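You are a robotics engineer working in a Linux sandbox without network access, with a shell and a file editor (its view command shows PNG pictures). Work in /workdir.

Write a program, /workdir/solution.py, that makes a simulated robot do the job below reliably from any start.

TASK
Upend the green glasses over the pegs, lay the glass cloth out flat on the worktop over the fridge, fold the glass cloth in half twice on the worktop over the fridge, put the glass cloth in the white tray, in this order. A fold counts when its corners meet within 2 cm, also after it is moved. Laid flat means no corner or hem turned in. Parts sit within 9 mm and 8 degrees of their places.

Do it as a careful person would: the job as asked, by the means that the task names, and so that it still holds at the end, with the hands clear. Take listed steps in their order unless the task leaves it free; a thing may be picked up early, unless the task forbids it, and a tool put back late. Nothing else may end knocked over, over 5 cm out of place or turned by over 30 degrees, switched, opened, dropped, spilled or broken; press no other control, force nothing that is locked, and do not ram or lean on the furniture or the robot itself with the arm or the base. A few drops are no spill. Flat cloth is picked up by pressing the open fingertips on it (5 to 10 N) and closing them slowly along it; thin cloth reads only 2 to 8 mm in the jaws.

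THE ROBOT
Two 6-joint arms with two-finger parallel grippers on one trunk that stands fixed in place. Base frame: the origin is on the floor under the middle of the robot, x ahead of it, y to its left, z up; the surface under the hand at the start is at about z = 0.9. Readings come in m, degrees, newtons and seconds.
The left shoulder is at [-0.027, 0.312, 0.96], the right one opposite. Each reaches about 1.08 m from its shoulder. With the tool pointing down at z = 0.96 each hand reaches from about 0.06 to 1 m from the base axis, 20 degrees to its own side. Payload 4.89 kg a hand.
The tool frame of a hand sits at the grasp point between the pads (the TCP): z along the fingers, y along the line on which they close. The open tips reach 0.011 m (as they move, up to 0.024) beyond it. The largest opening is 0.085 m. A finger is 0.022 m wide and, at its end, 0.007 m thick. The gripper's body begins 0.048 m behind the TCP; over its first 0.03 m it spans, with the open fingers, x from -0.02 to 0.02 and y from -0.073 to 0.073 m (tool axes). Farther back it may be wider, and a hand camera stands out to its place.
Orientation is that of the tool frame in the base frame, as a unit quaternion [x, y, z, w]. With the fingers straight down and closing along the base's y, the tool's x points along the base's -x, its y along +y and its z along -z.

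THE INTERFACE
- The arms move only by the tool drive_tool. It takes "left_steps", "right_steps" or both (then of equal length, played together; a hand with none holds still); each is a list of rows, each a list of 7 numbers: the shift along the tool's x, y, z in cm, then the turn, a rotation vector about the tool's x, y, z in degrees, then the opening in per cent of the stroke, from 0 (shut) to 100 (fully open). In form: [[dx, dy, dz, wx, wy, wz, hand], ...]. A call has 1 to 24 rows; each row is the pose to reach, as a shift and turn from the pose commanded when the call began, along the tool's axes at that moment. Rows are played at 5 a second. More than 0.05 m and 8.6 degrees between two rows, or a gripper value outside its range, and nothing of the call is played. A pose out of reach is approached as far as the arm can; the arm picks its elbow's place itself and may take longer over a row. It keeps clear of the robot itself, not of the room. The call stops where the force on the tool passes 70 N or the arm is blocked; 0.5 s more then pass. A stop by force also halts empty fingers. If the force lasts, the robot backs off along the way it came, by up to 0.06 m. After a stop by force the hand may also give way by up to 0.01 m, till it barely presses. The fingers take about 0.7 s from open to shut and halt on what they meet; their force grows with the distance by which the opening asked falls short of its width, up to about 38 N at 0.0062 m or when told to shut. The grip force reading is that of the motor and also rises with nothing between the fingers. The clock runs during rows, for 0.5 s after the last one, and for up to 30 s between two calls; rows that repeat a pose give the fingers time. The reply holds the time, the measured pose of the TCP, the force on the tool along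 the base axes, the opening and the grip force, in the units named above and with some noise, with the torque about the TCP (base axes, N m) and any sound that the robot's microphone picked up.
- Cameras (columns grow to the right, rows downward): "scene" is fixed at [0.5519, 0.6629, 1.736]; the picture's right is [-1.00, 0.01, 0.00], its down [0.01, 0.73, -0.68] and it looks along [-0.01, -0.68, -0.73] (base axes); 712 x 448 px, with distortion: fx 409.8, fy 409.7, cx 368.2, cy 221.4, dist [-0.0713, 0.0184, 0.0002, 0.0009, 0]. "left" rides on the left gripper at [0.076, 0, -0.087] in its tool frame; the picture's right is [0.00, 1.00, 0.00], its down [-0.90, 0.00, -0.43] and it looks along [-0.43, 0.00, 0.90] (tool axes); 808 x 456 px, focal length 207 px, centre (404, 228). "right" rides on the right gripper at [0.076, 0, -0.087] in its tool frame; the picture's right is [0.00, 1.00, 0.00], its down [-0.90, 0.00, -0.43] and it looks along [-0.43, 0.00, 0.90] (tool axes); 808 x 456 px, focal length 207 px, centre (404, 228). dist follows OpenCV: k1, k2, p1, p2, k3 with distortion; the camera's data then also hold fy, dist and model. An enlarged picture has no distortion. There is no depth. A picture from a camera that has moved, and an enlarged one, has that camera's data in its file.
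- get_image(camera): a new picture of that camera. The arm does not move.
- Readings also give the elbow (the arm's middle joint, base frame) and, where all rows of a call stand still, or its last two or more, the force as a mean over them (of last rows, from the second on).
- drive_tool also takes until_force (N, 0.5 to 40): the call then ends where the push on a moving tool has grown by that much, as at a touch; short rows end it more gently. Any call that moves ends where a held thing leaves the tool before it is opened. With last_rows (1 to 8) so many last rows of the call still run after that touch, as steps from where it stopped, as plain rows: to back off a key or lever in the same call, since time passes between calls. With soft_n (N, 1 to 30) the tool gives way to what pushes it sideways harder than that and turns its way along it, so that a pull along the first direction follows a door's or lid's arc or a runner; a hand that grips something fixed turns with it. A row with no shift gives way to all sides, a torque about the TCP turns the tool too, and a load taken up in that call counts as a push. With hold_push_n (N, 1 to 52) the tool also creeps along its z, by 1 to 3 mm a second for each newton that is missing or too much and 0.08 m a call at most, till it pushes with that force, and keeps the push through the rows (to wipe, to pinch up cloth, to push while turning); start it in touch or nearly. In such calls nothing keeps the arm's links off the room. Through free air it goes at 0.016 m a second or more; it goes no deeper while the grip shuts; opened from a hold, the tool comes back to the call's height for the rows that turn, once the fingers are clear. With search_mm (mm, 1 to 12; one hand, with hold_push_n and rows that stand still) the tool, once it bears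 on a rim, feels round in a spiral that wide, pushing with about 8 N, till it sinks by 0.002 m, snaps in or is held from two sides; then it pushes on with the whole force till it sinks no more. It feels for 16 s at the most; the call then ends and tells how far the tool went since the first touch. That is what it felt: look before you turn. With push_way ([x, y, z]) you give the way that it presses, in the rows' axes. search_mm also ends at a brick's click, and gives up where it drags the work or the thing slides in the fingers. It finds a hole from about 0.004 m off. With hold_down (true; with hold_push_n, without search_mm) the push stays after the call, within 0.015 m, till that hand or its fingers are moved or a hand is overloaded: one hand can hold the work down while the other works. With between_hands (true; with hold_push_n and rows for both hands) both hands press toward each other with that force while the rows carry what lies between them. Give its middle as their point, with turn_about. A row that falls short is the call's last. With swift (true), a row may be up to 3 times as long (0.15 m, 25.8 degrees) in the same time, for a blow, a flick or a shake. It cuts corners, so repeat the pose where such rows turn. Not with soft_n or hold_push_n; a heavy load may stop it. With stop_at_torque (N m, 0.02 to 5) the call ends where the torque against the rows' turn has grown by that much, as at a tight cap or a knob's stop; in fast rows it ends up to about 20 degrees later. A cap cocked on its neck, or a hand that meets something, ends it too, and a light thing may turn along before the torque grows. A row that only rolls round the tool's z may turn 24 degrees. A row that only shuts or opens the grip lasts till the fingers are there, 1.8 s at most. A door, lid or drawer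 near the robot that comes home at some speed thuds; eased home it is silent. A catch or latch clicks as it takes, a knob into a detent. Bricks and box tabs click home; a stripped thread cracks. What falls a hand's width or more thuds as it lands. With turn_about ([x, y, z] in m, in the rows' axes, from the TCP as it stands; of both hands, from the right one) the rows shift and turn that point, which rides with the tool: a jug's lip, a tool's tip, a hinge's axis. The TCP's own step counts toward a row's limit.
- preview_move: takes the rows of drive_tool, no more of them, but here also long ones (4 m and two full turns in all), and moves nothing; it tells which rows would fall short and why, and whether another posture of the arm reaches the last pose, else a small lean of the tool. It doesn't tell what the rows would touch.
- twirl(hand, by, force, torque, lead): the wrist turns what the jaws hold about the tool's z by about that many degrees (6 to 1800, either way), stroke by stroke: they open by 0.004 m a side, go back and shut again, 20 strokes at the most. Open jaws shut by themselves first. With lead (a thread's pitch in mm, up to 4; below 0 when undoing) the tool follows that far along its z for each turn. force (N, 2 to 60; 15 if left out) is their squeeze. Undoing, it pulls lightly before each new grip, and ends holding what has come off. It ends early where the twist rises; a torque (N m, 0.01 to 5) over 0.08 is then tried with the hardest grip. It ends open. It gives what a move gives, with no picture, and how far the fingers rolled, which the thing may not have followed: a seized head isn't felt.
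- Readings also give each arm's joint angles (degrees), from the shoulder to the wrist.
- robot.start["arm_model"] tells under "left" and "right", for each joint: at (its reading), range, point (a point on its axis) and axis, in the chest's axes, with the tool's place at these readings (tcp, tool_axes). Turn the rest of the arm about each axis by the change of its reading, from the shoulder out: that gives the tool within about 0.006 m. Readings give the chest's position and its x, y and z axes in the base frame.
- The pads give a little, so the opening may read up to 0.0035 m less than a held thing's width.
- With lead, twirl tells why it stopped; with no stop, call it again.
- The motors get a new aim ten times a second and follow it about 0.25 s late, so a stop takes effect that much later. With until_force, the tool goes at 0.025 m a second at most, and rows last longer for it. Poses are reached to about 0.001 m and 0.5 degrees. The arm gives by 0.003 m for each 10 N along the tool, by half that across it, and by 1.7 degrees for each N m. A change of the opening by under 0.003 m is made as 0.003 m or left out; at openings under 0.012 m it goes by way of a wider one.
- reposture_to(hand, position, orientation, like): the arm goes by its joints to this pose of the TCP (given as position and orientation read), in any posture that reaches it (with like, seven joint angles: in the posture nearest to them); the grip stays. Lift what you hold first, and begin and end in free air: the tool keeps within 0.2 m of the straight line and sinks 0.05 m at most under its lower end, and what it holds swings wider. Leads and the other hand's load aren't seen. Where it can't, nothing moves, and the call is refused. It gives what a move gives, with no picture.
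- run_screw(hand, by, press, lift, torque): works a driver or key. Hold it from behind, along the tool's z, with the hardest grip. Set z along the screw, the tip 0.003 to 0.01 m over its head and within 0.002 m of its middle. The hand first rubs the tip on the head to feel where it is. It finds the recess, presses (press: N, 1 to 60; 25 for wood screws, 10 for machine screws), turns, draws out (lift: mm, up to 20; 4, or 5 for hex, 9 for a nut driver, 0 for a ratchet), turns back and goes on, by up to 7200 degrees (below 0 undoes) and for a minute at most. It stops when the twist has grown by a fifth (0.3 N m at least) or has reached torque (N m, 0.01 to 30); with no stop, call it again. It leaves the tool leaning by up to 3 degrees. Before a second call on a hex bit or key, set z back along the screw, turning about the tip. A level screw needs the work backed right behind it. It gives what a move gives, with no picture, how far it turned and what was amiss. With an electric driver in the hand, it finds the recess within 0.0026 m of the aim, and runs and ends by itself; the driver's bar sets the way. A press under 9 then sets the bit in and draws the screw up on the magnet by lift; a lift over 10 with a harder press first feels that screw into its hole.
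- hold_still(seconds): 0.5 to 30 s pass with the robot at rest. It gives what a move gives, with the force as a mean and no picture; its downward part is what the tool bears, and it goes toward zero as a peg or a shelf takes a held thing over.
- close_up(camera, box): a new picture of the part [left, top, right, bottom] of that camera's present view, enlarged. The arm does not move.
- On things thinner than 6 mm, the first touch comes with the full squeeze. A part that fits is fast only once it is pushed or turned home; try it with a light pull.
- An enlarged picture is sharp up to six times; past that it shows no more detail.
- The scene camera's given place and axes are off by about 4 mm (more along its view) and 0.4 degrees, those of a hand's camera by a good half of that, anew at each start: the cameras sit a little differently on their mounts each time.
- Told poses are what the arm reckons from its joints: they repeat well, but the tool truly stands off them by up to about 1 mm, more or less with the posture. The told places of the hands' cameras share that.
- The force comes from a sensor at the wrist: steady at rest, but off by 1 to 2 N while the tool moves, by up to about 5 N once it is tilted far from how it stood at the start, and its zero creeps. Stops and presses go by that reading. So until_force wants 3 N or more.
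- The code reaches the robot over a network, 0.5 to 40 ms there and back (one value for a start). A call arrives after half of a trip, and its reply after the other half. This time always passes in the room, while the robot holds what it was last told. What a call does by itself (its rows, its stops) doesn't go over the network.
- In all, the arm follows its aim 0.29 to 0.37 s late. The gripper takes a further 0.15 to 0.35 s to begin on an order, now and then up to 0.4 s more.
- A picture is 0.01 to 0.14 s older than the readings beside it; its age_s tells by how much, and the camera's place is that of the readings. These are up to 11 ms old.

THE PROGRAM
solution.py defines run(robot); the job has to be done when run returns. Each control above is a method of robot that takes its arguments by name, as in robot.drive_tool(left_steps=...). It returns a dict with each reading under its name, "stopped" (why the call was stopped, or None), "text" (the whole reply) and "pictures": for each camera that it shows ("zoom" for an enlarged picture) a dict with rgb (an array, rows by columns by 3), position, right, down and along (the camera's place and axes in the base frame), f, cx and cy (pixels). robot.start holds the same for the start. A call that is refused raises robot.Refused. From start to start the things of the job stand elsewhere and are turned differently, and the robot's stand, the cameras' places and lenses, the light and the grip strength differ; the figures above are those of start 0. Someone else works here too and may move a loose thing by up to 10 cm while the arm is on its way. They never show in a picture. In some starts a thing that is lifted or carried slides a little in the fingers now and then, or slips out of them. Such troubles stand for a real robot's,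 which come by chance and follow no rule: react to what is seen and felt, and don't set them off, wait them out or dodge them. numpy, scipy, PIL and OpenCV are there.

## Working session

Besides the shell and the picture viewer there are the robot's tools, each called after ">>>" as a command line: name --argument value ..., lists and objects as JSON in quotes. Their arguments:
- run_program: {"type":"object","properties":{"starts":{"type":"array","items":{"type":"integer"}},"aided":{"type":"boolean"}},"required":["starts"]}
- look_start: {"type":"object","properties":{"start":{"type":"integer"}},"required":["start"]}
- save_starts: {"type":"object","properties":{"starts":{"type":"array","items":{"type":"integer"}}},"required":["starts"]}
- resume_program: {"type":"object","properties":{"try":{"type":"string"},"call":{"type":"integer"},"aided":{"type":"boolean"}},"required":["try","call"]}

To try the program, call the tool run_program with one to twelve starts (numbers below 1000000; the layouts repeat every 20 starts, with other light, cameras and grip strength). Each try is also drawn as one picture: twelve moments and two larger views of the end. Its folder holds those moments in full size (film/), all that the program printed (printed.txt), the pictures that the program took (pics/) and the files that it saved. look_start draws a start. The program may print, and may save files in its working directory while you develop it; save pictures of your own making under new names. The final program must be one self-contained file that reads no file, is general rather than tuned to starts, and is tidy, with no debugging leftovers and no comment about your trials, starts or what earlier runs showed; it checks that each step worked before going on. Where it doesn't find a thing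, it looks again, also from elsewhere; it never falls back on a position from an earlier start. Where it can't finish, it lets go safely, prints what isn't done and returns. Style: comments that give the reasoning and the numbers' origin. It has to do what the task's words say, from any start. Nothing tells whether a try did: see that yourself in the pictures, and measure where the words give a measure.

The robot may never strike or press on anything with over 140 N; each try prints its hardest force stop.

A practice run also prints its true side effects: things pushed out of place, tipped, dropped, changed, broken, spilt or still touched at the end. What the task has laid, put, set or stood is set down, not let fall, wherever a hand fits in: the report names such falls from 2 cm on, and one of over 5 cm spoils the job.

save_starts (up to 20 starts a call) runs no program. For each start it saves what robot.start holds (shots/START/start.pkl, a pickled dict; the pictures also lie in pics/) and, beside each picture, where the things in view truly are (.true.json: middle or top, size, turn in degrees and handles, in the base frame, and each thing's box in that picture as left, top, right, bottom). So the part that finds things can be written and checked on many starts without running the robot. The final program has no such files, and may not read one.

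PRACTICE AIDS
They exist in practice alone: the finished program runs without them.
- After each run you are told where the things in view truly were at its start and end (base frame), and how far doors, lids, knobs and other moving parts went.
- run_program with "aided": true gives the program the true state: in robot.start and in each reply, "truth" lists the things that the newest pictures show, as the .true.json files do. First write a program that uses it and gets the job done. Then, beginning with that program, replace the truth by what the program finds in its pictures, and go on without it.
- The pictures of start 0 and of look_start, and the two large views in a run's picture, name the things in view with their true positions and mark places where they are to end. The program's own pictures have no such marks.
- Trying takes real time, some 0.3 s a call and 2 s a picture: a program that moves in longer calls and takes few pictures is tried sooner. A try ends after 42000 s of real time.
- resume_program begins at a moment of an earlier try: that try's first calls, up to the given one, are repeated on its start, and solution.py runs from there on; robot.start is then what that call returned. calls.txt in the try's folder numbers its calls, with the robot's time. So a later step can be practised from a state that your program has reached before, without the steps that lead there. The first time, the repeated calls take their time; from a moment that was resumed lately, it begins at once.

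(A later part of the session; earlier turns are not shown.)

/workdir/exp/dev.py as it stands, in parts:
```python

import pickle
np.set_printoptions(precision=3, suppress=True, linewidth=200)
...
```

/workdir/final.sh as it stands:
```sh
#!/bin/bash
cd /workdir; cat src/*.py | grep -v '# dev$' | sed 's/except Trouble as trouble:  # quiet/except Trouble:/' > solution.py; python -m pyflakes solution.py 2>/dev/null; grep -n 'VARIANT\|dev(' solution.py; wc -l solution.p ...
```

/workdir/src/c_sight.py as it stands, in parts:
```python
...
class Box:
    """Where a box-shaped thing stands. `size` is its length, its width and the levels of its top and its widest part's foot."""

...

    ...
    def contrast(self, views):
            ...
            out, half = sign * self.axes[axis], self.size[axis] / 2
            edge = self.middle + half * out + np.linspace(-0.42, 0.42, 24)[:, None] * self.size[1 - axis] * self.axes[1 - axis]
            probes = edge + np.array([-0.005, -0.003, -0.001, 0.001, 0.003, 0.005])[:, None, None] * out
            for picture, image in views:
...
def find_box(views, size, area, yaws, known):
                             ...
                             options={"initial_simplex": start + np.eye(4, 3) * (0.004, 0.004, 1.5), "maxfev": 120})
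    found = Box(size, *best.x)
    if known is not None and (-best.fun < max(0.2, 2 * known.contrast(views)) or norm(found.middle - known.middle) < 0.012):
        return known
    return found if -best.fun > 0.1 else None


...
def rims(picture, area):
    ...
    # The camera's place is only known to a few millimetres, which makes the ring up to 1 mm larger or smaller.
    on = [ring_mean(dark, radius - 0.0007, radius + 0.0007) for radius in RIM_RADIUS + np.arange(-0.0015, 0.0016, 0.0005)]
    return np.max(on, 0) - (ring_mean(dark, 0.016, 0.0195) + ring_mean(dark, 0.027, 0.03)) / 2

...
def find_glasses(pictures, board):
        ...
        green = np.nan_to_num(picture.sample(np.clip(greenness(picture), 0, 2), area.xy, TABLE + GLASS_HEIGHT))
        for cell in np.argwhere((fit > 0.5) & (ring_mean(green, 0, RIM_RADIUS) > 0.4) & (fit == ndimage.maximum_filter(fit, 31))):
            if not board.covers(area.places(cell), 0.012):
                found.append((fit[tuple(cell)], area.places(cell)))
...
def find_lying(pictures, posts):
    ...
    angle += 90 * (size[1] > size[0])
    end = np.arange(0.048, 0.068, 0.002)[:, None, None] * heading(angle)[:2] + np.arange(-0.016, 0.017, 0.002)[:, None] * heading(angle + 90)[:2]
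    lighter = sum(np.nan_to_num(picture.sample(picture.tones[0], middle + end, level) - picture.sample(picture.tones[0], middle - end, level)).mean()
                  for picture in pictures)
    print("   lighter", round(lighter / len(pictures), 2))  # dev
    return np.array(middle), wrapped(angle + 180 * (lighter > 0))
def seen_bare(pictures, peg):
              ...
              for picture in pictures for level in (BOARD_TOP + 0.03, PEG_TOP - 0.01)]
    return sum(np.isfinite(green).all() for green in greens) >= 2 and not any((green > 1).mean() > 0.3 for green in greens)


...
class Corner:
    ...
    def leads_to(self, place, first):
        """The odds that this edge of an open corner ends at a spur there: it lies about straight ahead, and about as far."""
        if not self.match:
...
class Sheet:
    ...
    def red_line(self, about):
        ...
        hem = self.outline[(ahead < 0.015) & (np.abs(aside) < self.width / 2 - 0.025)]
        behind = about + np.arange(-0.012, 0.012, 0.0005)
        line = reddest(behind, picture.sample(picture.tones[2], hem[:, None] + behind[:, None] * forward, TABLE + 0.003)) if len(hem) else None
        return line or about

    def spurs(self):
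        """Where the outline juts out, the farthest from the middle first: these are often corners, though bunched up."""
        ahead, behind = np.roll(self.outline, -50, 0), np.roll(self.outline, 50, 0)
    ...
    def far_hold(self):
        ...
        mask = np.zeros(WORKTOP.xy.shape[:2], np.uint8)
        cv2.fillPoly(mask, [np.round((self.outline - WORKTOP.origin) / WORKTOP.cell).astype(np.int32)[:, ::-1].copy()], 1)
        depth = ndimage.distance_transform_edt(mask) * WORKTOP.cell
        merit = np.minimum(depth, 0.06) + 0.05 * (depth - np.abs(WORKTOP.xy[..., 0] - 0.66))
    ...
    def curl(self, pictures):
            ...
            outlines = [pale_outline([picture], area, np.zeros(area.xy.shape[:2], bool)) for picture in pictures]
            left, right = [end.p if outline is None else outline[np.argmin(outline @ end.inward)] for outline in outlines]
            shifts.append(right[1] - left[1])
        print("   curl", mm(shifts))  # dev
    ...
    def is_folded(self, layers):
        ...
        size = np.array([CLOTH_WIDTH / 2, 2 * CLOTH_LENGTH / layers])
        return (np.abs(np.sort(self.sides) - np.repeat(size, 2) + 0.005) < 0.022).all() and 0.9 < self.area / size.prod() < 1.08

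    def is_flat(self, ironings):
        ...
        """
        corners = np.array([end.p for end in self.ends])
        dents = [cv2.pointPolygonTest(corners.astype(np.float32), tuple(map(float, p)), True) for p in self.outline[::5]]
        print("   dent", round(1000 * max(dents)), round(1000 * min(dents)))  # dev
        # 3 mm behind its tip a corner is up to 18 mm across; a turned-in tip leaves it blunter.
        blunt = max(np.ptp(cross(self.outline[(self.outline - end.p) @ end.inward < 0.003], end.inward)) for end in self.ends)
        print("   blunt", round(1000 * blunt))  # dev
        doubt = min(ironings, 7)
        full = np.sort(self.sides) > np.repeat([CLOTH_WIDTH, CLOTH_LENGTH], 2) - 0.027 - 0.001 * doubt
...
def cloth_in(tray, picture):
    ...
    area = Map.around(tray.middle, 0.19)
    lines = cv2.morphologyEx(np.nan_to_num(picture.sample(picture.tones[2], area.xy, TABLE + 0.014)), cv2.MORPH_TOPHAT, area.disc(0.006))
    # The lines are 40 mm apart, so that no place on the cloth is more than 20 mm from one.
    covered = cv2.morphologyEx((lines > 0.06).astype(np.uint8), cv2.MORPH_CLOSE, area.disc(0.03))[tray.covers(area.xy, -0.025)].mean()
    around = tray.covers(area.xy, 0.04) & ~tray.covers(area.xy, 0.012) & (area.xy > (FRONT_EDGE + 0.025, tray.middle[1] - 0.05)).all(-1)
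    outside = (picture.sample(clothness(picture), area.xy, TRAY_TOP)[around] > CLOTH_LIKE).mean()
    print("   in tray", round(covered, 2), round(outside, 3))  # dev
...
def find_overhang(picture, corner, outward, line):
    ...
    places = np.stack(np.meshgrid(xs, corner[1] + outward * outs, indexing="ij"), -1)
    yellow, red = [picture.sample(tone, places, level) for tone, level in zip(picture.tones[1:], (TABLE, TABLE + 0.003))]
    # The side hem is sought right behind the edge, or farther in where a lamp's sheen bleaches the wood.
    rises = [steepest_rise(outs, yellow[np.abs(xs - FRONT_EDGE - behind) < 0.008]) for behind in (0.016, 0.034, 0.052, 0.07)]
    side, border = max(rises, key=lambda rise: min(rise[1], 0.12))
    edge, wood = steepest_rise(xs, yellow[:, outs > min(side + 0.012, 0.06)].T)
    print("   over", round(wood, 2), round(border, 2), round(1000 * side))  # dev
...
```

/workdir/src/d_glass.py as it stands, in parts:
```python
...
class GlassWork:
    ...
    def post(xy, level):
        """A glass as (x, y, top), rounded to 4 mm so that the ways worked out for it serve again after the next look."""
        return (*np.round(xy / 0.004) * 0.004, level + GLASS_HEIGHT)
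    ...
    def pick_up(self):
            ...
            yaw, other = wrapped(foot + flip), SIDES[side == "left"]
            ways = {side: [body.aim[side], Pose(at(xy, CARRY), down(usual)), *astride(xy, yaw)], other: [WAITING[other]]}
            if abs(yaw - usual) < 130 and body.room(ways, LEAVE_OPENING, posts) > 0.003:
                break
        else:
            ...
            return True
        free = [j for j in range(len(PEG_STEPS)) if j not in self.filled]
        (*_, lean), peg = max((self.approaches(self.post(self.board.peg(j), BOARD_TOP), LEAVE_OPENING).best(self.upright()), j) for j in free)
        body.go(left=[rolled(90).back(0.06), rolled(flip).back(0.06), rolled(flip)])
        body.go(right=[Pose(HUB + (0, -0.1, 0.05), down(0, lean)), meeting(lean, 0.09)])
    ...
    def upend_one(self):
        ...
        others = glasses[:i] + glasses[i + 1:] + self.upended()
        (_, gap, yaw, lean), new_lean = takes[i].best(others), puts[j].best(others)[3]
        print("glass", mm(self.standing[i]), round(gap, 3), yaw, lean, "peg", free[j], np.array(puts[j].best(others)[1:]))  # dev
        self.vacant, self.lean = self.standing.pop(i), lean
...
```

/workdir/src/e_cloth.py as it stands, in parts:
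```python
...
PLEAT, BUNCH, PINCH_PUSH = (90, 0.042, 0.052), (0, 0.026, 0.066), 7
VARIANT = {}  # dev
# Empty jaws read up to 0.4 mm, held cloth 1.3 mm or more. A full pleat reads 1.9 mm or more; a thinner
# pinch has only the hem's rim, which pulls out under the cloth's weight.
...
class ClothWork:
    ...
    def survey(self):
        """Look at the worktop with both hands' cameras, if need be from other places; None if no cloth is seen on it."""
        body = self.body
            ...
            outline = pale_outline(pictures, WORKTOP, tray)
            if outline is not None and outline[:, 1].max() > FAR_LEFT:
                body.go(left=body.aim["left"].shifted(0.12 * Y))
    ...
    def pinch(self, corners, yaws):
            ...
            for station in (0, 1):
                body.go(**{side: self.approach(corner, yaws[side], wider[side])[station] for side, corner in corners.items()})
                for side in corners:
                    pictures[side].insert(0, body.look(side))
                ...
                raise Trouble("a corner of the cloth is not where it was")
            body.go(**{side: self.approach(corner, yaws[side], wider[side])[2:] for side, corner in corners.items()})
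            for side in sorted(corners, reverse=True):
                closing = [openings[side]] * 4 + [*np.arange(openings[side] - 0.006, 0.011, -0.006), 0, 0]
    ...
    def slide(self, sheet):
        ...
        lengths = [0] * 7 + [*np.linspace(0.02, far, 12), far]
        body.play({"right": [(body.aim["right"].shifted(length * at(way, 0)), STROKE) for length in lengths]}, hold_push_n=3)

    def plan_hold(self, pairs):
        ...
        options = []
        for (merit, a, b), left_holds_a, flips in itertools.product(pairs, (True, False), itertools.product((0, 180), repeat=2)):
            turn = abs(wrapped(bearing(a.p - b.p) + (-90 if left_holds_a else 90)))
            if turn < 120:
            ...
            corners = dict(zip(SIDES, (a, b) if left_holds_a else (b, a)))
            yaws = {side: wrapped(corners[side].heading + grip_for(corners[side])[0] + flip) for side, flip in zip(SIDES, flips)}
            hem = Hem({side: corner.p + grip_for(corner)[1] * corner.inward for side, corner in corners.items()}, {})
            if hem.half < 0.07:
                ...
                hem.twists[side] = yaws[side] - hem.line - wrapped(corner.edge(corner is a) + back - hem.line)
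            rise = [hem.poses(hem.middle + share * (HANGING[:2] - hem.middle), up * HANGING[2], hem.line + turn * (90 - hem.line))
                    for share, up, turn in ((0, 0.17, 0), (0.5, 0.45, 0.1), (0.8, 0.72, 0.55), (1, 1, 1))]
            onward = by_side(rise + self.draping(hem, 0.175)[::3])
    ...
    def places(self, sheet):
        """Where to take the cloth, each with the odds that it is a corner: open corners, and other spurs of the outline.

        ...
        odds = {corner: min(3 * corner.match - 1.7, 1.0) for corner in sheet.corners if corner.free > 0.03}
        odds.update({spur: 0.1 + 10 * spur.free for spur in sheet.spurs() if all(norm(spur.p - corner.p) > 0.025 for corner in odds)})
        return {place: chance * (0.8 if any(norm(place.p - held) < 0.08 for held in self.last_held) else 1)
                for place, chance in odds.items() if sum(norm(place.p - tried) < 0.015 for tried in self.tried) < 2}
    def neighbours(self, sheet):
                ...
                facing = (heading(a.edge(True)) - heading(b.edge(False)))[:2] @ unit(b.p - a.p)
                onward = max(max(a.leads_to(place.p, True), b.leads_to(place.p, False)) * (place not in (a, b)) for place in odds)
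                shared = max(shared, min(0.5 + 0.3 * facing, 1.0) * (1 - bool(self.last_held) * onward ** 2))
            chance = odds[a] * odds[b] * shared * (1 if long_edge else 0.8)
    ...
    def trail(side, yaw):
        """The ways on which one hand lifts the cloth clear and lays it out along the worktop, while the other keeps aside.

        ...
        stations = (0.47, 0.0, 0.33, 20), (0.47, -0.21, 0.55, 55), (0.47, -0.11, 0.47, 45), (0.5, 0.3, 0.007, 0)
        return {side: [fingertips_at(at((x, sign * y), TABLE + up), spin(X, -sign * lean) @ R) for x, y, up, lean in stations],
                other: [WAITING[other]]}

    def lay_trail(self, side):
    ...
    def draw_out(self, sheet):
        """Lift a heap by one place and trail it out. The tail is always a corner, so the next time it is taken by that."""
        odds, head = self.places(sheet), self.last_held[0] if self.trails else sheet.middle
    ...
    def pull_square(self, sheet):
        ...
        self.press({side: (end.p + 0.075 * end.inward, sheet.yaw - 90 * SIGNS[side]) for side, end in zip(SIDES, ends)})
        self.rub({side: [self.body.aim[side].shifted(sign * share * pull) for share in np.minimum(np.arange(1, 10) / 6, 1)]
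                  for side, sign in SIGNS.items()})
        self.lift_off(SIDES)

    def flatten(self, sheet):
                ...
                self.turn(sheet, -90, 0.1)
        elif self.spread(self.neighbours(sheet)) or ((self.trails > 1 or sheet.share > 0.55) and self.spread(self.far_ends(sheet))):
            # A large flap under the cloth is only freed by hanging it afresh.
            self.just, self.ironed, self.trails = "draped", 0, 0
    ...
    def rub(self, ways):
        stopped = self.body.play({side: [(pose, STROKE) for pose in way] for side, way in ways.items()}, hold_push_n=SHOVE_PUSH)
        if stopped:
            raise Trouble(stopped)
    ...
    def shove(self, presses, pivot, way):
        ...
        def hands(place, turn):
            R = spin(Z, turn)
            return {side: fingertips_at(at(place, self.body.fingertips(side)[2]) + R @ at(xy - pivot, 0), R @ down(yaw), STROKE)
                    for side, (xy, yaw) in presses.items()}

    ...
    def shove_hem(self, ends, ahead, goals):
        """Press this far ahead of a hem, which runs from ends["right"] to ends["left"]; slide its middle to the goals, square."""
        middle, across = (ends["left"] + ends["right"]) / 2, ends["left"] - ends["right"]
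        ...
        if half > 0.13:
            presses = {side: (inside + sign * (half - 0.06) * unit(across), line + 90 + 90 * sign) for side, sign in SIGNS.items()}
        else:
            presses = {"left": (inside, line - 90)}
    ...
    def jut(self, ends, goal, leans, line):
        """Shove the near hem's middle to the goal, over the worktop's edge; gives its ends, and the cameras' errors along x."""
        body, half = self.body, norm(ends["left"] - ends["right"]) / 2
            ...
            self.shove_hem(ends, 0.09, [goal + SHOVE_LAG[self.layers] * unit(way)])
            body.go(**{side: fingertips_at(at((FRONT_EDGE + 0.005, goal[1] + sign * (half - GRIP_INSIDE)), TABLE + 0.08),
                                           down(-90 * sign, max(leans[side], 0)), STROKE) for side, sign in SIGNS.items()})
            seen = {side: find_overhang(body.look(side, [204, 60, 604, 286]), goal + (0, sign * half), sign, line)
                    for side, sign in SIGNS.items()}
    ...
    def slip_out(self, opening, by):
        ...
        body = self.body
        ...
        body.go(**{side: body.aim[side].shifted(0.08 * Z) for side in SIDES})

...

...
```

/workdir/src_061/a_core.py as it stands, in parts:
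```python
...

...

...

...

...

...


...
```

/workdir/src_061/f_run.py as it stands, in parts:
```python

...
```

```bash
cd /workdir; cat > /tmp/e2.py <<'E'
import sys; sys.path.insert(0,'/workdir')
from ed import edit
edit('src/a_core.py',[
('"""A move that has to run to its end. It goes on when something drops from a hand: the caller checks its hold."""',
 '"""A move that has to run to its end. It goes on if a hand drops something: the caller checks its hold."""'),
('''        between = np.linalg.norm(left[:, :, None] - right[:, None], axis=-1) - left_radii[..., None] - right_radii[:, None]
''','''        apart = np.linalg.norm(left[:, :, None] - right[:, None], axis=-1)
        between = apart - left_radii[..., None] - right_radii[:, None]
'''),
])
edit('src/c_sight.py',[
('''"""Where a box-shaped thing stands. `size` is its length, its width and the levels of its top and its widest part's foot."""''',
 '''"""Where a box-shaped thing stands. `size` is its length, its width and the levels of its top and its foot."""'''),
('''            edge = self.middle + half * out + np.linspace(-0.42, 0.42, 24)[:, None] * self.size[1 - axis] * self.axes[1 - axis]
''','''            along = self.size[1 - axis] * self.axes[1 - axis]
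            edge = self.middle + half * out + np.linspace(-0.42, 0.42, 24)[:, None] * along
'''),
('''    found = Box(size, *best.x)
    if known is not None and (-best.fun < max(0.2, 2 * known.contrast(views)) or norm(found.middle - known.middle) < 0.012):
        return known
    return found if -best.fun > 0.1 else None
''','''    found, contrast = Box(size, *best.x), -best.fun
    if known and (contrast < max(0.2, 2 * known.contrast(views)) or norm(found.middle - known.middle) < 0.012):
        return known
    return found if contrast > 0.1 else None
'''),
('''    on = [ring_mean(dark, radius - 0.0007, radius + 0.0007) for radius in RIM_RADIUS + np.arange(-0.0015, 0.0016, 0.0005)]
''','''    radii = RIM_RADIUS + np.arange(-0.0015, 0.0016, 0.0005)
    on = [ring_mean(dark, radius - 0.0007, radius + 0.0007) for radius in radii]
'''),
('''        for cell in np.argwhere((fit > 0.5) & (ring_mean(green, 0, RIM_RADIUS) > 0.4) & (fit == ndimage.maximum_filter(fit, 31))):
''','''        peaks = (fit > 0.5) & (fit == ndimage.maximum_filter(fit, 31))
        for cell in np.argwhere(peaks & (ring_mean(green, 0, RIM_RADIUS) > 0.4)):
'''),
('''    end = np.arange(0.048, 0.068, 0.002)[:, None, None] * heading(angle)[:2] + np.arange(-0.016, 0.017, 0.002)[:, None] * heading(angle + 90)[:2]
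    lighter = sum(np.nan_to_num(picture.sample(picture.tones[0], middle + end, level) - picture.sample(picture.tones[0], middle - end, level)).mean()
                  for picture in pictures)
''','''    end = Map((0.048, 0.068), (-0.016, 0.017), 0.002).xy @ spin(Z, angle)[:2, :2].T
    lighter = 0.0
    for picture in pictures:
        ahead, behind = [picture.sample(picture.tones[0], middle + sign * end, level) for sign in (1, -1)]
        lighter += np.nan_to_num(ahead - behind).mean()
'''),
('''    return sum(np.isfinite(green).all() for green in greens) >= 2 and not any((green > 1).mean() > 0.3 for green in greens)
''','''    in_sight = sum(np.isfinite(green).all() for green in greens) >= 2
    return in_sight and not any((green > 1).mean() > 0.3 for green in greens)
'''),
('''"""The odds that this edge of an open corner ends at a spur there: it lies about straight ahead, and about as far."""''',
 '''"""The odds that this edge of an open corner ends at a spur there, going by its bearing and its distance."""'''),
('''        behind = about + np.arange(-0.012, 0.012, 0.0005)
        line = reddest(behind, picture.sample(picture.tones[2], hem[:, None] + behind[:, None] * forward, TABLE + 0.003)) if len(hem) else None
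        return line or about
''','''        if not len(hem):
            return about
        behind = about + np.arange(-0.012, 0.012, 0.0005)
        red = picture.sample(picture.tones[2], hem[:, None] + behind[:, None] * forward, TABLE + 0.003)
        return reddest(behind, red) or about
'''),
('''"""Where the outline juts out, the farthest from the middle first: these are often corners, though bunched up."""''',
 '''"""Where the outline juts out, the farthest from the middle first: these are often bunched-up corners."""'''),
('''        cv2.fillPoly(mask, [np.round((self.outline - WORKTOP.origin) / WORKTOP.cell).astype(np.int32)[:, ::-1].copy()], 1)
''','''        cells = np.round((self.outline - WORKTOP.origin) / WORKTOP.cell).astype(np.int32)
        cv2.fillPoly(mask, [cells[:, ::-1].copy()], 1)
'''),
('''            left, right = [end.p if outline is None else outline[np.argmin(outline @ end.inward)] for outline in outlines]
''','''            left, right = [end.p if seen is None else seen[np.argmin(seen @ end.inward)] for seen in outlines]
'''),
('''        return (np.abs(np.sort(self.sides) - np.repeat(size, 2) + 0.005) < 0.022).all() and 0.9 < self.area / size.prod() < 1.08
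''','''        off = np.sort(self.sides) - np.repeat(size, 2) + 0.005
        return np.abs(off).max() < 0.022 and 0.9 < self.area / size.prod() < 1.08
'''),
('''        corners = np.array([end.p for end in self.ends])
        dents = [cv2.pointPolygonTest(corners.astype(np.float32), tuple(map(float, p)), True) for p in self.outline[::5]]
''','''        corners = np.array([end.p for end in self.ends], np.float32)
        dents = [cv2.pointPolygonTest(corners, tuple(map(float, point)), True) for point in self.outline[::5]]
'''),
('''        blunt = max(np.ptp(cross(self.outline[(self.outline - end.p) @ end.inward < 0.003], end.inward)) for end in self.ends)
''','''        blunt = max(np.ptp(cross(self.outline[(self.outline - end.p) @ end.inward < 0.003], end.inward))
                    for end in self.ends)
'''),
('''    lines = cv2.morphologyEx(np.nan_to_num(picture.sample(picture.tones[2], area.xy, TABLE + 0.014)), cv2.MORPH_TOPHAT, area.disc(0.006))
''','''    red = np.nan_to_num(picture.sample(picture.tones[2], area.xy, TABLE + 0.014))
    lines = (cv2.morphologyEx(red, cv2.MORPH_TOPHAT, area.disc(0.006)) > 0.06).astype(np.uint8)
'''),
('''    covered = cv2.morphologyEx((lines > 0.06).astype(np.uint8), cv2.MORPH_CLOSE, area.disc(0.03))[tray.covers(area.xy, -0.025)].mean()
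    around = tray.covers(area.xy, 0.04) & ~tray.covers(area.xy, 0.012) & (area.xy > (FRONT_EDGE + 0.025, tray.middle[1] - 0.05)).all(-1)
''','''    covered = cv2.morphologyEx(lines, cv2.MORPH_CLOSE, area.disc(0.03))[tray.covers(area.xy, -0.025)].mean()
    wood = (area.xy > (FRONT_EDGE + 0.025, tray.middle[1] - 0.05)).all(-1)
    around = wood & tray.covers(area.xy, 0.04) & ~tray.covers(area.xy, 0.012)
'''),
('''    yellow, red = [picture.sample(tone, places, level) for tone, level in zip(picture.tones[1:], (TABLE, TABLE + 0.003))]
''','''    yellow = picture.sample(picture.tones[1], places, TABLE)
    red = picture.sample(picture.tones[2], places, TABLE + 0.003)
'''),
('''    rises = [steepest_rise(outs, yellow[np.abs(xs - FRONT_EDGE - behind) < 0.008]) for behind in (0.016, 0.034, 0.052, 0.07)]
''','''    rises = [steepest_rise(outs, yellow[np.abs(xs - FRONT_EDGE - behind) < 0.008])
             for behind in (0.016, 0.034, 0.052, 0.07)]
'''),
])
edit('src/d_glass.py',[
('"""A glass as (x, y, top), rounded to 4 mm so that the ways worked out for it serve again after the next look."""',
 '"""A glass as (x, y, top), rounded to 4 mm so that the ways worked out for it serve after the next look."""'),
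('''            ways = {side: [body.aim[side], Pose(at(xy, CARRY), down(usual)), *astride(xy, yaw)], other: [WAITING[other]]}
''','''            ways = {side: [body.aim[side], Pose(at(xy, CARRY), down(usual)), *astride(xy, yaw)],
                    other: [WAITING[other]]}
'''),
('''        free = [j for j in range(len(PEG_STEPS)) if j not in self.filled]
        (*_, lean), peg = max((self.approaches(self.post(self.board.peg(j), BOARD_TOP), LEAVE_OPENING).best(self.upright()), j) for j in free)
''','''        free = {j: self.post(self.board.peg(j), BOARD_TOP) for j in range(len(PEG_STEPS)) if j not in self.filled}
        (*_, lean), peg = max((self.approaches(free[j], LEAVE_OPENING).best(self.upright()), j) for j in free)
'''),
])
edit('src/e_cloth.py',[
('''"""Look at the worktop with both hands' cameras, if need be from other places; None if no cloth is seen on it."""''',
 '''"""Look at the worktop with both hands' cameras, if need be from other places; None if no cloth is seen."""'''),
('''                body.go(**{side: self.approach(corner, yaws[side], wider[side])[station] for side, corner in corners.items()})
''','''                body.go(**{side: self.approach(corners[side], yaws[side], wider[side])[station] for side in corners})
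'''),
('''            body.go(**{side: self.approach(corner, yaws[side], wider[side])[2:] for side, corner in corners.items()})
''','''            body.go(**{side: self.approach(corners[side], yaws[side], wider[side])[2:] for side in corners})
'''),
('''        body.play({"right": [(body.aim["right"].shifted(length * at(way, 0)), STROKE) for length in lengths]}, hold_push_n=3)
''','''        track = [(body.aim["right"].shifted(length * at(way, 0)), STROKE) for length in lengths]
        body.play({"right": track}, hold_push_n=3)
'''),
('''        for (merit, a, b), left_holds_a, flips in itertools.product(pairs, (True, False), itertools.product((0, 180), repeat=2)):
''','''        for (merit, a, b), left_holds_a, *flips in itertools.product(pairs, (True, False), (0, 180), (0, 180)):
'''),
('''            yaws = {side: wrapped(corners[side].heading + grip_for(corners[side])[0] + flip) for side, flip in zip(SIDES, flips)}
''','''            yaws = {side: wrapped(corner.heading + grip_for(corner)[0] + flip)
                    for (side, corner), flip in zip(corners.items(), flips)}
'''),
('''            rise = [hem.poses(hem.middle + share * (HANGING[:2] - hem.middle), up * HANGING[2], hem.line + turn * (90 - hem.line))
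''','''            shift, swing = HANGING[:2] - hem.middle, 90 - hem.line
            rise = [hem.poses(hem.middle + share * shift, up * HANGING[2], hem.line + turn * swing)
'''),
('''"""Where to take the cloth, each with the odds that it is a corner: open corners, and other spurs of the outline.''',
 '''"""Where to take the cloth, each with the odds that it is a corner: open corners, and the outline's spurs.'''),
('''        odds.update({spur: 0.1 + 10 * spur.free for spur in sheet.spurs() if all(norm(spur.p - corner.p) > 0.025 for corner in odds)})
''','''        spurs = [spur for spur in sheet.spurs() if all(norm(spur.p - corner.p) > 0.025 for corner in odds)]
        odds.update({spur: 0.1 + 10 * spur.free for spur in spurs})
'''),
('''                onward = max(max(a.leads_to(place.p, True), b.leads_to(place.p, False)) * (place not in (a, b)) for place in odds)
''','''                onward = max((max(a.leads_to(place.p, True), b.leads_to(place.p, False))
                              for place in odds if place not in (a, b)), default=0.0)
'''),
('''"""The ways on which one hand lifts the cloth clear and lays it out along the worktop, while the other keeps aside.''',
 '''"""The ways on which one hand lifts the cloth clear and lays it out along the worktop; the other waits.'''),
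('''        return {side: [fingertips_at(at((x, sign * y), TABLE + up), spin(X, -sign * lean) @ R) for x, y, up, lean in stations],
                other: [WAITING[other]]}
''','''        way = [fingertips_at(at((x, sign * y), TABLE + up), spin(X, -sign * lean) @ R) for x, y, up, lean in stations]
        return {side: way, other: [WAITING[other]]}
'''),
('''"""Lift a heap by one place and trail it out. The tail is always a corner, so the next time it is taken by that."""''',
 '''"""Lift a heap by one place and trail it out. The tail is always a corner, so it is taken by that next."""'''),
('''        self.rub({side: [self.body.aim[side].shifted(sign * share * pull) for share in np.minimum(np.arange(1, 10) / 6, 1)]
                  for side, sign in SIGNS.items()})
''','''        shares = np.minimum(np.arange(1, 10) / 6, 1)
        self.rub({side: [self.body.aim[side].shifted(SIGNS[side] * share * pull) for share in shares] for side in SIDES})
'''),
('''        elif self.spread(self.neighbours(sheet)) or ((self.trails > 1 or sheet.share > 0.55) and self.spread(self.far_ends(sheet))):
''','''        elif (self.spread(self.neighbours(sheet))
              or (self.trails > 1 or sheet.share > 0.55) and self.spread(self.far_ends(sheet))):
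'''),
('''        stopped = self.body.play({side: [(pose, STROKE) for pose in way] for side, way in ways.items()}, hold_push_n=SHOVE_PUSH)
''','''        tracks = {side: [(pose, STROKE) for pose in way] for side, way in ways.items()}
        stopped = self.body.play(tracks, hold_push_n=SHOVE_PUSH)
'''),
('''            R = spin(Z, turn)
            return {side: fingertips_at(at(place, self.body.fingertips(side)[2]) + R @ at(xy - pivot, 0), R @ down(yaw), STROKE)
''','''            R, levels = spin(Z, turn), {side: self.body.fingertips(side)[2] for side in presses}
            return {side: fingertips_at(at(place, levels[side]) + R @ at(xy - pivot, 0), R @ down(yaw), STROKE)
'''),
('''"""Press this far ahead of a hem, which runs from ends["right"] to ends["left"]; slide its middle to the goals, square."""''',
 '''"""Press this far ahead of the hem between the two ends, and slide its middle to the goals, square."""'''),
('''            presses = {side: (inside + sign * (half - 0.06) * unit(across), line + 90 + 90 * sign) for side, sign in SIGNS.items()}
''','''            arm = (half - 0.06) * unit(across)
            presses = {side: (inside + sign * arm, line + 90 + 90 * sign) for side, sign in SIGNS.items()}
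'''),
('''"""Shove the near hem's middle to the goal, over the worktop's edge; gives its ends, and the cameras' errors along x."""''',
 '''"""Shove the near hem's middle to a goal over the worktop's edge; gives its ends and the cameras' x errors."""'''),
('''            body.go(**{side: fingertips_at(at((FRONT_EDGE + 0.005, goal[1] + sign * (half - GRIP_INSIDE)), TABLE + 0.08),
                                           down(-90 * sign, max(leans[side], 0)), STROKE) for side, sign in SIGNS.items()})
''','''            over, arm = at((FRONT_EDGE + 0.005, goal[1]), TABLE + 0.08), (half - GRIP_INSIDE) * Y
            body.go(**{side: fingertips_at(over + sign * arm, down(-90 * sign, max(leans[side], 0)), STROKE)
                       for side, sign in SIGNS.items()})
'''),
('''"""Open with the lower finger at rest, and draw the fingers out from under the hem: `by` is ahead, outward and up."""''',
 '''"""Open with the lower finger at rest, and draw it out from under the hem: `by` is ahead, outward and up."""'''),
('''        body.go(step=0.008, **{side: body.aim[side].shifted(np.multiply(by, (1, sign, 1))) for side, sign in SIGNS.items()})
''','''        body.go(step=0.008, **{side: body.aim[side].shifted(np.multiply(by, (1, SIGNS[side], 1))) for side in SIDES})
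'''),
('''            lying[side] = self.sharpened(guess, [body.look_at(side, guess.p)], 0.06) or self.sharpened(guess, [body.look(side)], 0.1)
''','''            lying[side] = (self.sharpened(guess, [body.look_at(side, guess.p)], 0.06)
                           or self.sharpened(guess, [body.look(side)], 0.1))
'''),
('''        self.carry([hem.poses(hem.middle + (0.05, 0), 0.13, tilt=15), hem.poses(hem.middle + (0.15, -0.03), free + 0.06, tilt=15)])
''','''        self.carry([hem.poses(hem.middle + (0.05, 0), 0.13, tilt=15),
                    hem.poses(hem.middle + (0.15, -0.03), free + 0.06, tilt=15)])
'''),
('''            except Trouble as trouble:
                print("Going on with the cloth''','''            except Trouble as trouble:
                print("Going on with the cloth'''),
])
edit('src/f_run.py',[
('''        steps = ["upending the glasses", "laying the cloth flat and folding it", "the second fold", "putting the cloth in the tray"]
        print("Stopped, as %s. Not done: %s." % (trouble, "; ".join(steps[0 if cloth is None else cloth.layers.bit_length():])))
''','''        done = 0 if cloth is None else cloth.layers.bit_length()
        print("Stopped, as %s. Not done: %s." % (trouble, "; ".join(STEPS[done:])))
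'''),
('''def run(robot):
''','''STEPS = ("upending the glasses", "laying the cloth flat and folding it", "the second fold",
         "putting the cloth in the tray")


def run(robot):
'''),
])
E
python /tmp/e2.py; ./final.sh; awk 'length>120{print FNR": "$0}' solution.py; cat t_ch.py; cat tools.py | head -30
```

```text
1880 solution.py
1569:         self.rub({side: [self.body.aim[side].shifted(SIGNS[side] * share * pull) for share in shares] for side in SIDES})
from t_dry3 import *
from t_c1 import sheet_of
import time
D=pickle.load(open('v/surveys.pkl','rb'))
for d,s,t,op,C,fs in [x for x in D if x[0] in('runs/060_start122','runs/058_start113')]:
    S=sheet_of(fs,s)
    if S.overhangs: continue
    for trails in (0,2):
        R,B,W=fresh(); W.last_held=[np.zeros(2)]; W.trails=trails; log=[]
        for n in ('draw_out','slide','iron','turn','lay_trail'):
            f=getattr(W,n); setattr(W,n,(lambda f,n:lambda *a:(log.append(n),f(*a))[1])(f,n))
        t0=time.time()
        try: W.flatten(S)
        except Trouble as e: log.append(str(e))
        sys.stderr.write(f"{t} {trails} {W.just} {log} {time.time()-t0:.1f}s\n")
        if 'draw_out' not in log: break
import json,glob,pickle,sys,cv2,numpy as np
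ns={}
for f in sorted(glob.glob('/workdir/src/*.py')): exec(compile(open(f).read(),f,'exec'),ns)
globals().update({k:v for k,v in ns.items() if not k.startswith('__')})
def load(f):
    f=f.replace('.png','').replace('.json','')
    d=json.load(open(f+'.json')); d['rgb']=cv2.imread(f+'.png')[:,:,::-1]
    return Picture(d)
def draw(im,pic,pts,col=(0,255,255),k=1,closed=True):
    px=(pic.pixels(pts)+0.5)*k-0.5
    cv2.polylines(im,[np.round(px*16).astype(np.int32)],closed,col,1,cv2.LINE_AA,4)
def ring(c,r,n=40):
    a=np.linspace(0,2*np.pi,n,endpoint=False); return np.array(c)+r*np.c_[np.cos(a),np.sin(a),0*a]
def big(pic,k=2):
    return cv2.resize(pic.rgb[:,:,::-1],None,fx=k,fy=k,interpolation=cv2.INTER_CUBIC)
def truth(s):
    T={}
    for c in ['scene','right','left']:
        for t in json.load(open(f'/workdir/shots/{s%20}/pics/000_{c}.true.json'))['things']:
            T[t['name']+str(t.get('centre',''))]=t
    T=list(T.values())
    return dict(glasses=np.array([t['centre'] for t in T if 'juice' in t['name']]),board=[t for t in T if t['name']=='peg board'][0],tray=[t for t in T if t['name']=='white tray'][0])
def plan(pic,x0,x1,y0,y1,k=2000,z=0.901):
    """rectified top view: image right=+y, down=+x"""
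    yy,xx=np.meshgrid(np.arange(y0,y1,1/k),np.arange(x0,x1,1/k))
    m=pic.pixels(np.stack([xx,yy,0*xx+z],-1)).astype(np.float32)
    return cv2.remap(pic.rgb[:,:,::-1],m[...,0],m[...,1],cv2.INTER_CUBIC)
def pics(run,kind=''):
    return [f for f in sorted(glob.glob(f'/workdir/runs/{run:03d}_*/pics/*{kind}*.png'),key=lambda f:int(f.split('/')[-1].split('_')[0]))]
```

```bash
cd /workdir; cat > /tmp/e3.py <<'E'
import sys; sys.path.insert(0,'/workdir')
from ed import edit
edit('src/e_cloth.py',[
('outline[:, 1].max() > FAR_LEFT:','outline[:, 1].max() > FAR_LEFT + shift[1]:'),
('''        self.rub({side: [self.body.aim[side].shifted(SIGNS[side] * share * pull) for share in shares] for side in SIDES})
''','''        self.rub({side: [self.body.aim[side].shifted(sign * share * pull) for share in shares]
                  for side, sign in SIGNS.items()})
'''),
('''VARIANT = {}  # dev
''',''),
])
E
python /tmp/e3.py; grep -n VARIANT src/*.py exp/dev.py; sed -i 's/^import pickle$/import pickle\nVARIANT={}/' exp/dev.py; ./final.sh; python t_ch.py 2>&1 >/dev/null| tail -12; ls t_dry*; head -c 1800 t_dry3.py; echo; head -c 1500 t_dry5.py
```

```text
1881 solution.py
820 2 draped [] 0.2s
881 0 draped [] 0.2s
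923 0 None ['draw_out', 'lay_trail'] 0.2s
923 2 draped [] 0.2s
976 0 None ['draw_out', 'lay_trail'] 0.1s
976 2 draped [] 0.2s
1014 0 None ['draw_out', 'lay_trail'] 0.1s
1014 2 draped [] 0.1s
1072 0 draped [] 0.2s
1148 0 draped [] 0.2s
1186 0 draped [] 0.1s
1210 0 draped [] 0.2s
t_dry.py
t_dry2.py
t_dry3.py
t_dry4.py
t_dry5.py
from t_dry2 import *
def fake(mid,yaw,w,d):
    c=[np.array(mid)+ (spin(Z,yaw)@np.array([sx*d/2,sy*w/2,0]))[:2] for sx,sy in((-1,1),(-1,-1),(1,-1),(1,1))]
    o=np.concatenate([np.linspace(c[i],c[(i+1)%4],300,endpoint=False) for i in range(4)])
    return Sheet(o,[])
class Rb2(Rb):
    least=1
    def drive_tool(s,**k):
        out=Rb.drive_tool(s,**k)
        J={side:np.radians(out.get(side+'_joint angles',s.B.last[side+'_joint angles']))[s.B.arms[side].used][None] for side in SIDES}
        (l,lr),(r,rr)=[s.B.arms[side].balls(J[side],.085) for side in SIDES]
        g=(np.linalg.norm(l[0][:,None]-r[0][None],axis=-1)-lr[:,None]-rr[None]).min(); s.least=min(s.least,g)
        return out
def fresh():
    R=Rb2(); B=R.B=Body(R); W=ClothWork(B,None,[]); W.withdraw(); B.look=lambda *a:None; W.sharpened=lambda c,p,r:c; W.stretch=lambda *a:None; R.least=1
    return R,B,W
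if __name__=='__main__':
  for name,f in [('iron',lambda W:W.iron(fake((.46,.07),8,.44,.29))),('turn1',lambda W:W.turn(fake((.51,.06),0,.44,.32),-90,.1)),('turn2',lambda W:W.turn(fake((.53,.1),3,.32,.44),-90,.1)),('turn3',lambda W:W.turn(fake((.53,.1),-30,.32,.44),-90,.1)),('turn4',lambda W:W.turn(fake((.53,.1),30,.32,.44),-90,.1))]:
    R,B,W=fresh(); print(name); f(W); W.withdraw(); print('  least',round(R.least,3))
  for s in (32,35):
    n,a,b=surveys(42,s)[1]; S=sheet(a,b,s%20); R,B,W=fresh()
    print(s,W.spread(W.neighbours(S),PLEAT)); W.withdraw(); print(R.least)

from t_dry4 import *
print('--- lookouts')
R,B,W=mk()
for sh in ((0.1, -0.1, 0), (-0.08, -0.16, -0.03)):
    ways={s:[LOOKOUTS[s].shifted(sh)] for s in SIDES}; print(round(B.room(ways,0,[(.766,-.146,1.056)]),3)); B.go(**ways)
W.withdraw(); B.go(left=[Pose([0.45, 0.2, 1.22], down(-30, 20)), MEETING.back(0.12)])
for L in GLASS_LOOKOUTS:
    for l in L:
        w={'right':[Pose(l,down())]}; print(l,round(B.room(w,0.074,[]),3)); B.go(**w)
print('draw in'); R,B,W=mk(); W.draw_in(fake((.5,.06),0,.155,.435)); print(R.least); W.withdraw(); W.draw_in(fake((.4,-.06),0,.155,.22)); print(R.least)
```

```bash
cd /workdir; cat > lint.py <<'E'
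import ast,builtins,symtable,re
src=open('solution.py').read(); top=symtable.symtable(src,'s','exec')
G={s.get_name() for s in top.get_symbols() if s.is_assigned() or s.is_imported() or s.is_namespace()}; used=set()
def walk(t):
    for s in t.get_symbols():
        if s.is_referenced() and (s.is_global() or t is top):
            used.add(s.get_name())
            if s.get_name() not in G and not hasattr(builtins,s.get_name()): print('undefined',s.get_name(),'in',t.get_name())
        if t.get_type()=='function' and s.is_local() and not s.is_referenced() and s.get_name() not in('_','self') and not any(s.get_name() in c.get_identifiers() for c in t.get_children()): print('unused local',s.get_name(),'in',t.get_name())
    for c in t.get_children(): walk(c)
walk(top); print('unused globals',G-used)
for n in ast.walk(ast.parse(src)):
    if isinstance(n,ast.ClassDef):
        for f in n.body:
            if isinstance(f,ast.FunctionDef) and not f.name.startswith('__') and not re.search(r'\.'+f.name+r'\b',src): print('unused method',f.name)
print([i+1 for i,l in enumerate(src.split('\n')) if len(l)>120])
E
python lint.py; grep -n 'print(\|open(\|say(' solution.py; rm -rf src_062; cp -r src src_062; cp solution.py final_062.py
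```

```text
unused local knuckle in hand_balls
unused local root in hand_balls
unused local elbow in balls
unused local chest in __init__
unused local origin in rows
unused local track in play
unused local .0 in genexpr
unused local settle in tracks
unused local leg in tracks
unused local .0 in genexpr
unused local .0 in genexpr
unused local off in go
unused local opening in in_reach
unused local posts in room
unused local way in room
unused local rows in jaws
unused local xy in __init__
unused local take in search
unused local patch in find_box
unused local .0 in genexpr
unused local level in find_lying
unused local end in find_lying
unused local peg in seen_bare
unused local .0 in genexpr
unused local .0 in genexpr
unused local reach in true_corner
unused local .0 in genexpr
unused local .0 in genexpr
unused local .0 in genexpr
unused local area in curl
unused local .0 in genexpr
unused local xy in astride
unused local yaw in astride
unused local .0 in genexpr
unused local .0 in genexpr
unused local gap in upend_one
unused local middle in poses
unused local height in poses
unused local line in poses
unused local tilt in poses
unused local half in poses
unused local yaw in approach
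unused local opening in approach
unused local yaws in pinch
unused local station in pinch
unused local openings in work_jaws
unused local start in slide
unused local R in slide
unused local shift in plan_hold
unused local swing in plan_hold
unused local onward in plan_hold
unused local .0 in genexpr
unused local .0 in genexpr
unused local .0 in genexpr
unused local .0 in genexpr
unused local hem in draping
unused local y in draping
unused local R in trail
unused local shifts in put_down
unused local .0 in genexpr
unused local pull in pull_square
unused local shares in pull_square
unused local sign in pull_square
unused local yaw in press
unused local .0 in genexpr
unused local .0 in genexpr
unused local hands in shove
unused local place in hands
unused local R in hands
unused local levels in hands
unused local arm in shove_hem
unused local leans in jut
unused local line in jut
unused local over in jut
unused local arm in jut
unused local i in jut
unused local .0 in genexpr
unused local .0 in genexpr
unused local ends in scoop
unused local openings in scoop
unused local back in fingers
unused local up in fingers
unused local inside in fingers
unused local opening in fingers
unused local opening in slip_out
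unused local by in slip_out
unused local ends in fold
unused local errors in fold
unused local ahead in over
unused local up in over
unused local short in over
unused local forward in over
unused local arm in turn
unused globals {'run'}
unused method inverse
unused method on_level
[]
1169:                print("Going on with the glasses, though %s." % trouble)
1853:                print("Going on with the cloth, though %s." % trouble)
1873:        print("Done: the glasses are on the pegs and the folded cloth is in the tray.")
1881:        print("Stopped, as %s. Not done: %s." % (trouble, "; ".join(STEPS[done:])))
```

```bash
cd /workdir; cat > /tmp/e4.py <<'E'
import sys; sys.path.insert(0,'/workdir')
from ed import edit
edit('src/a_core.py',[
('''    def inverse(self):
        return Pose(-self.R.T @ self.p, self.R.T)

''',''),
('''
    def rays(self, pixels):
        flat = cv2.undistortPoints(np.asarray(pixels, float).reshape(-1, 1, 2), self.K, self.dist).reshape(-1, 2)
        return np.c_[flat, np.ones(len(flat))] @ self.R.T

    def on_level(self, pixels, z):
        rays = self.rays(pixels)
        return self.p + rays * ((z - self.p[2]) / rays[:, 2:])
''',''),
('"""A picture with its camera: from the room to pixels and back."""','"""A picture with its camera, which takes places in the room to pixels."""'),
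])
edit('src/d_glass.py',[
('(_, gap, yaw, lean), new_lean = takes[i].best(others), puts[j].best(others)[3]','(yaw, lean), new_lean = takes[i].best(others)[2:], puts[j].best(others)[3]'),
('round(gap, 3), yaw','round(takes[i].best(others)[1], 3), yaw'),
])
E
python /tmp/e4.py; ./final.sh; python lint.py | grep -v 'unused local'; grep -n 'rays\|inverse' solution.py; python -c "import solution"; rm -rf src_062; cp -r src src_062; cp solution.py final_062.py; sed -n 1855,1875p solution.py
```

```text
1870 solution.py
unused globals {'run'}
[]
def run(robot):
    body = Body(robot)
    glasses, cloth = GlassWork(body), None
    try:
        glasses.upend_all()
        cloth = ClothWork(body, find_tray([Picture(robot.start["pictures"]["right"])]), glasses.upended())
        cloth.finish()
        print("Done: the glasses are on the pegs and the folded cloth is in the tray.")
    except Trouble as trouble:
        # A glass has been put back where its step failed; cloth may still be in the fingers.
        if cloth is not None:
            with contextlib.suppress(Trouble):
                cloth.put_down()
                cloth.withdraw()
        done = 0 if cloth is None else cloth.layers.bit_length()
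        print("Stopped, as %s. Not done: %s." % (trouble, "; ".join(STEPS[done:])))
```

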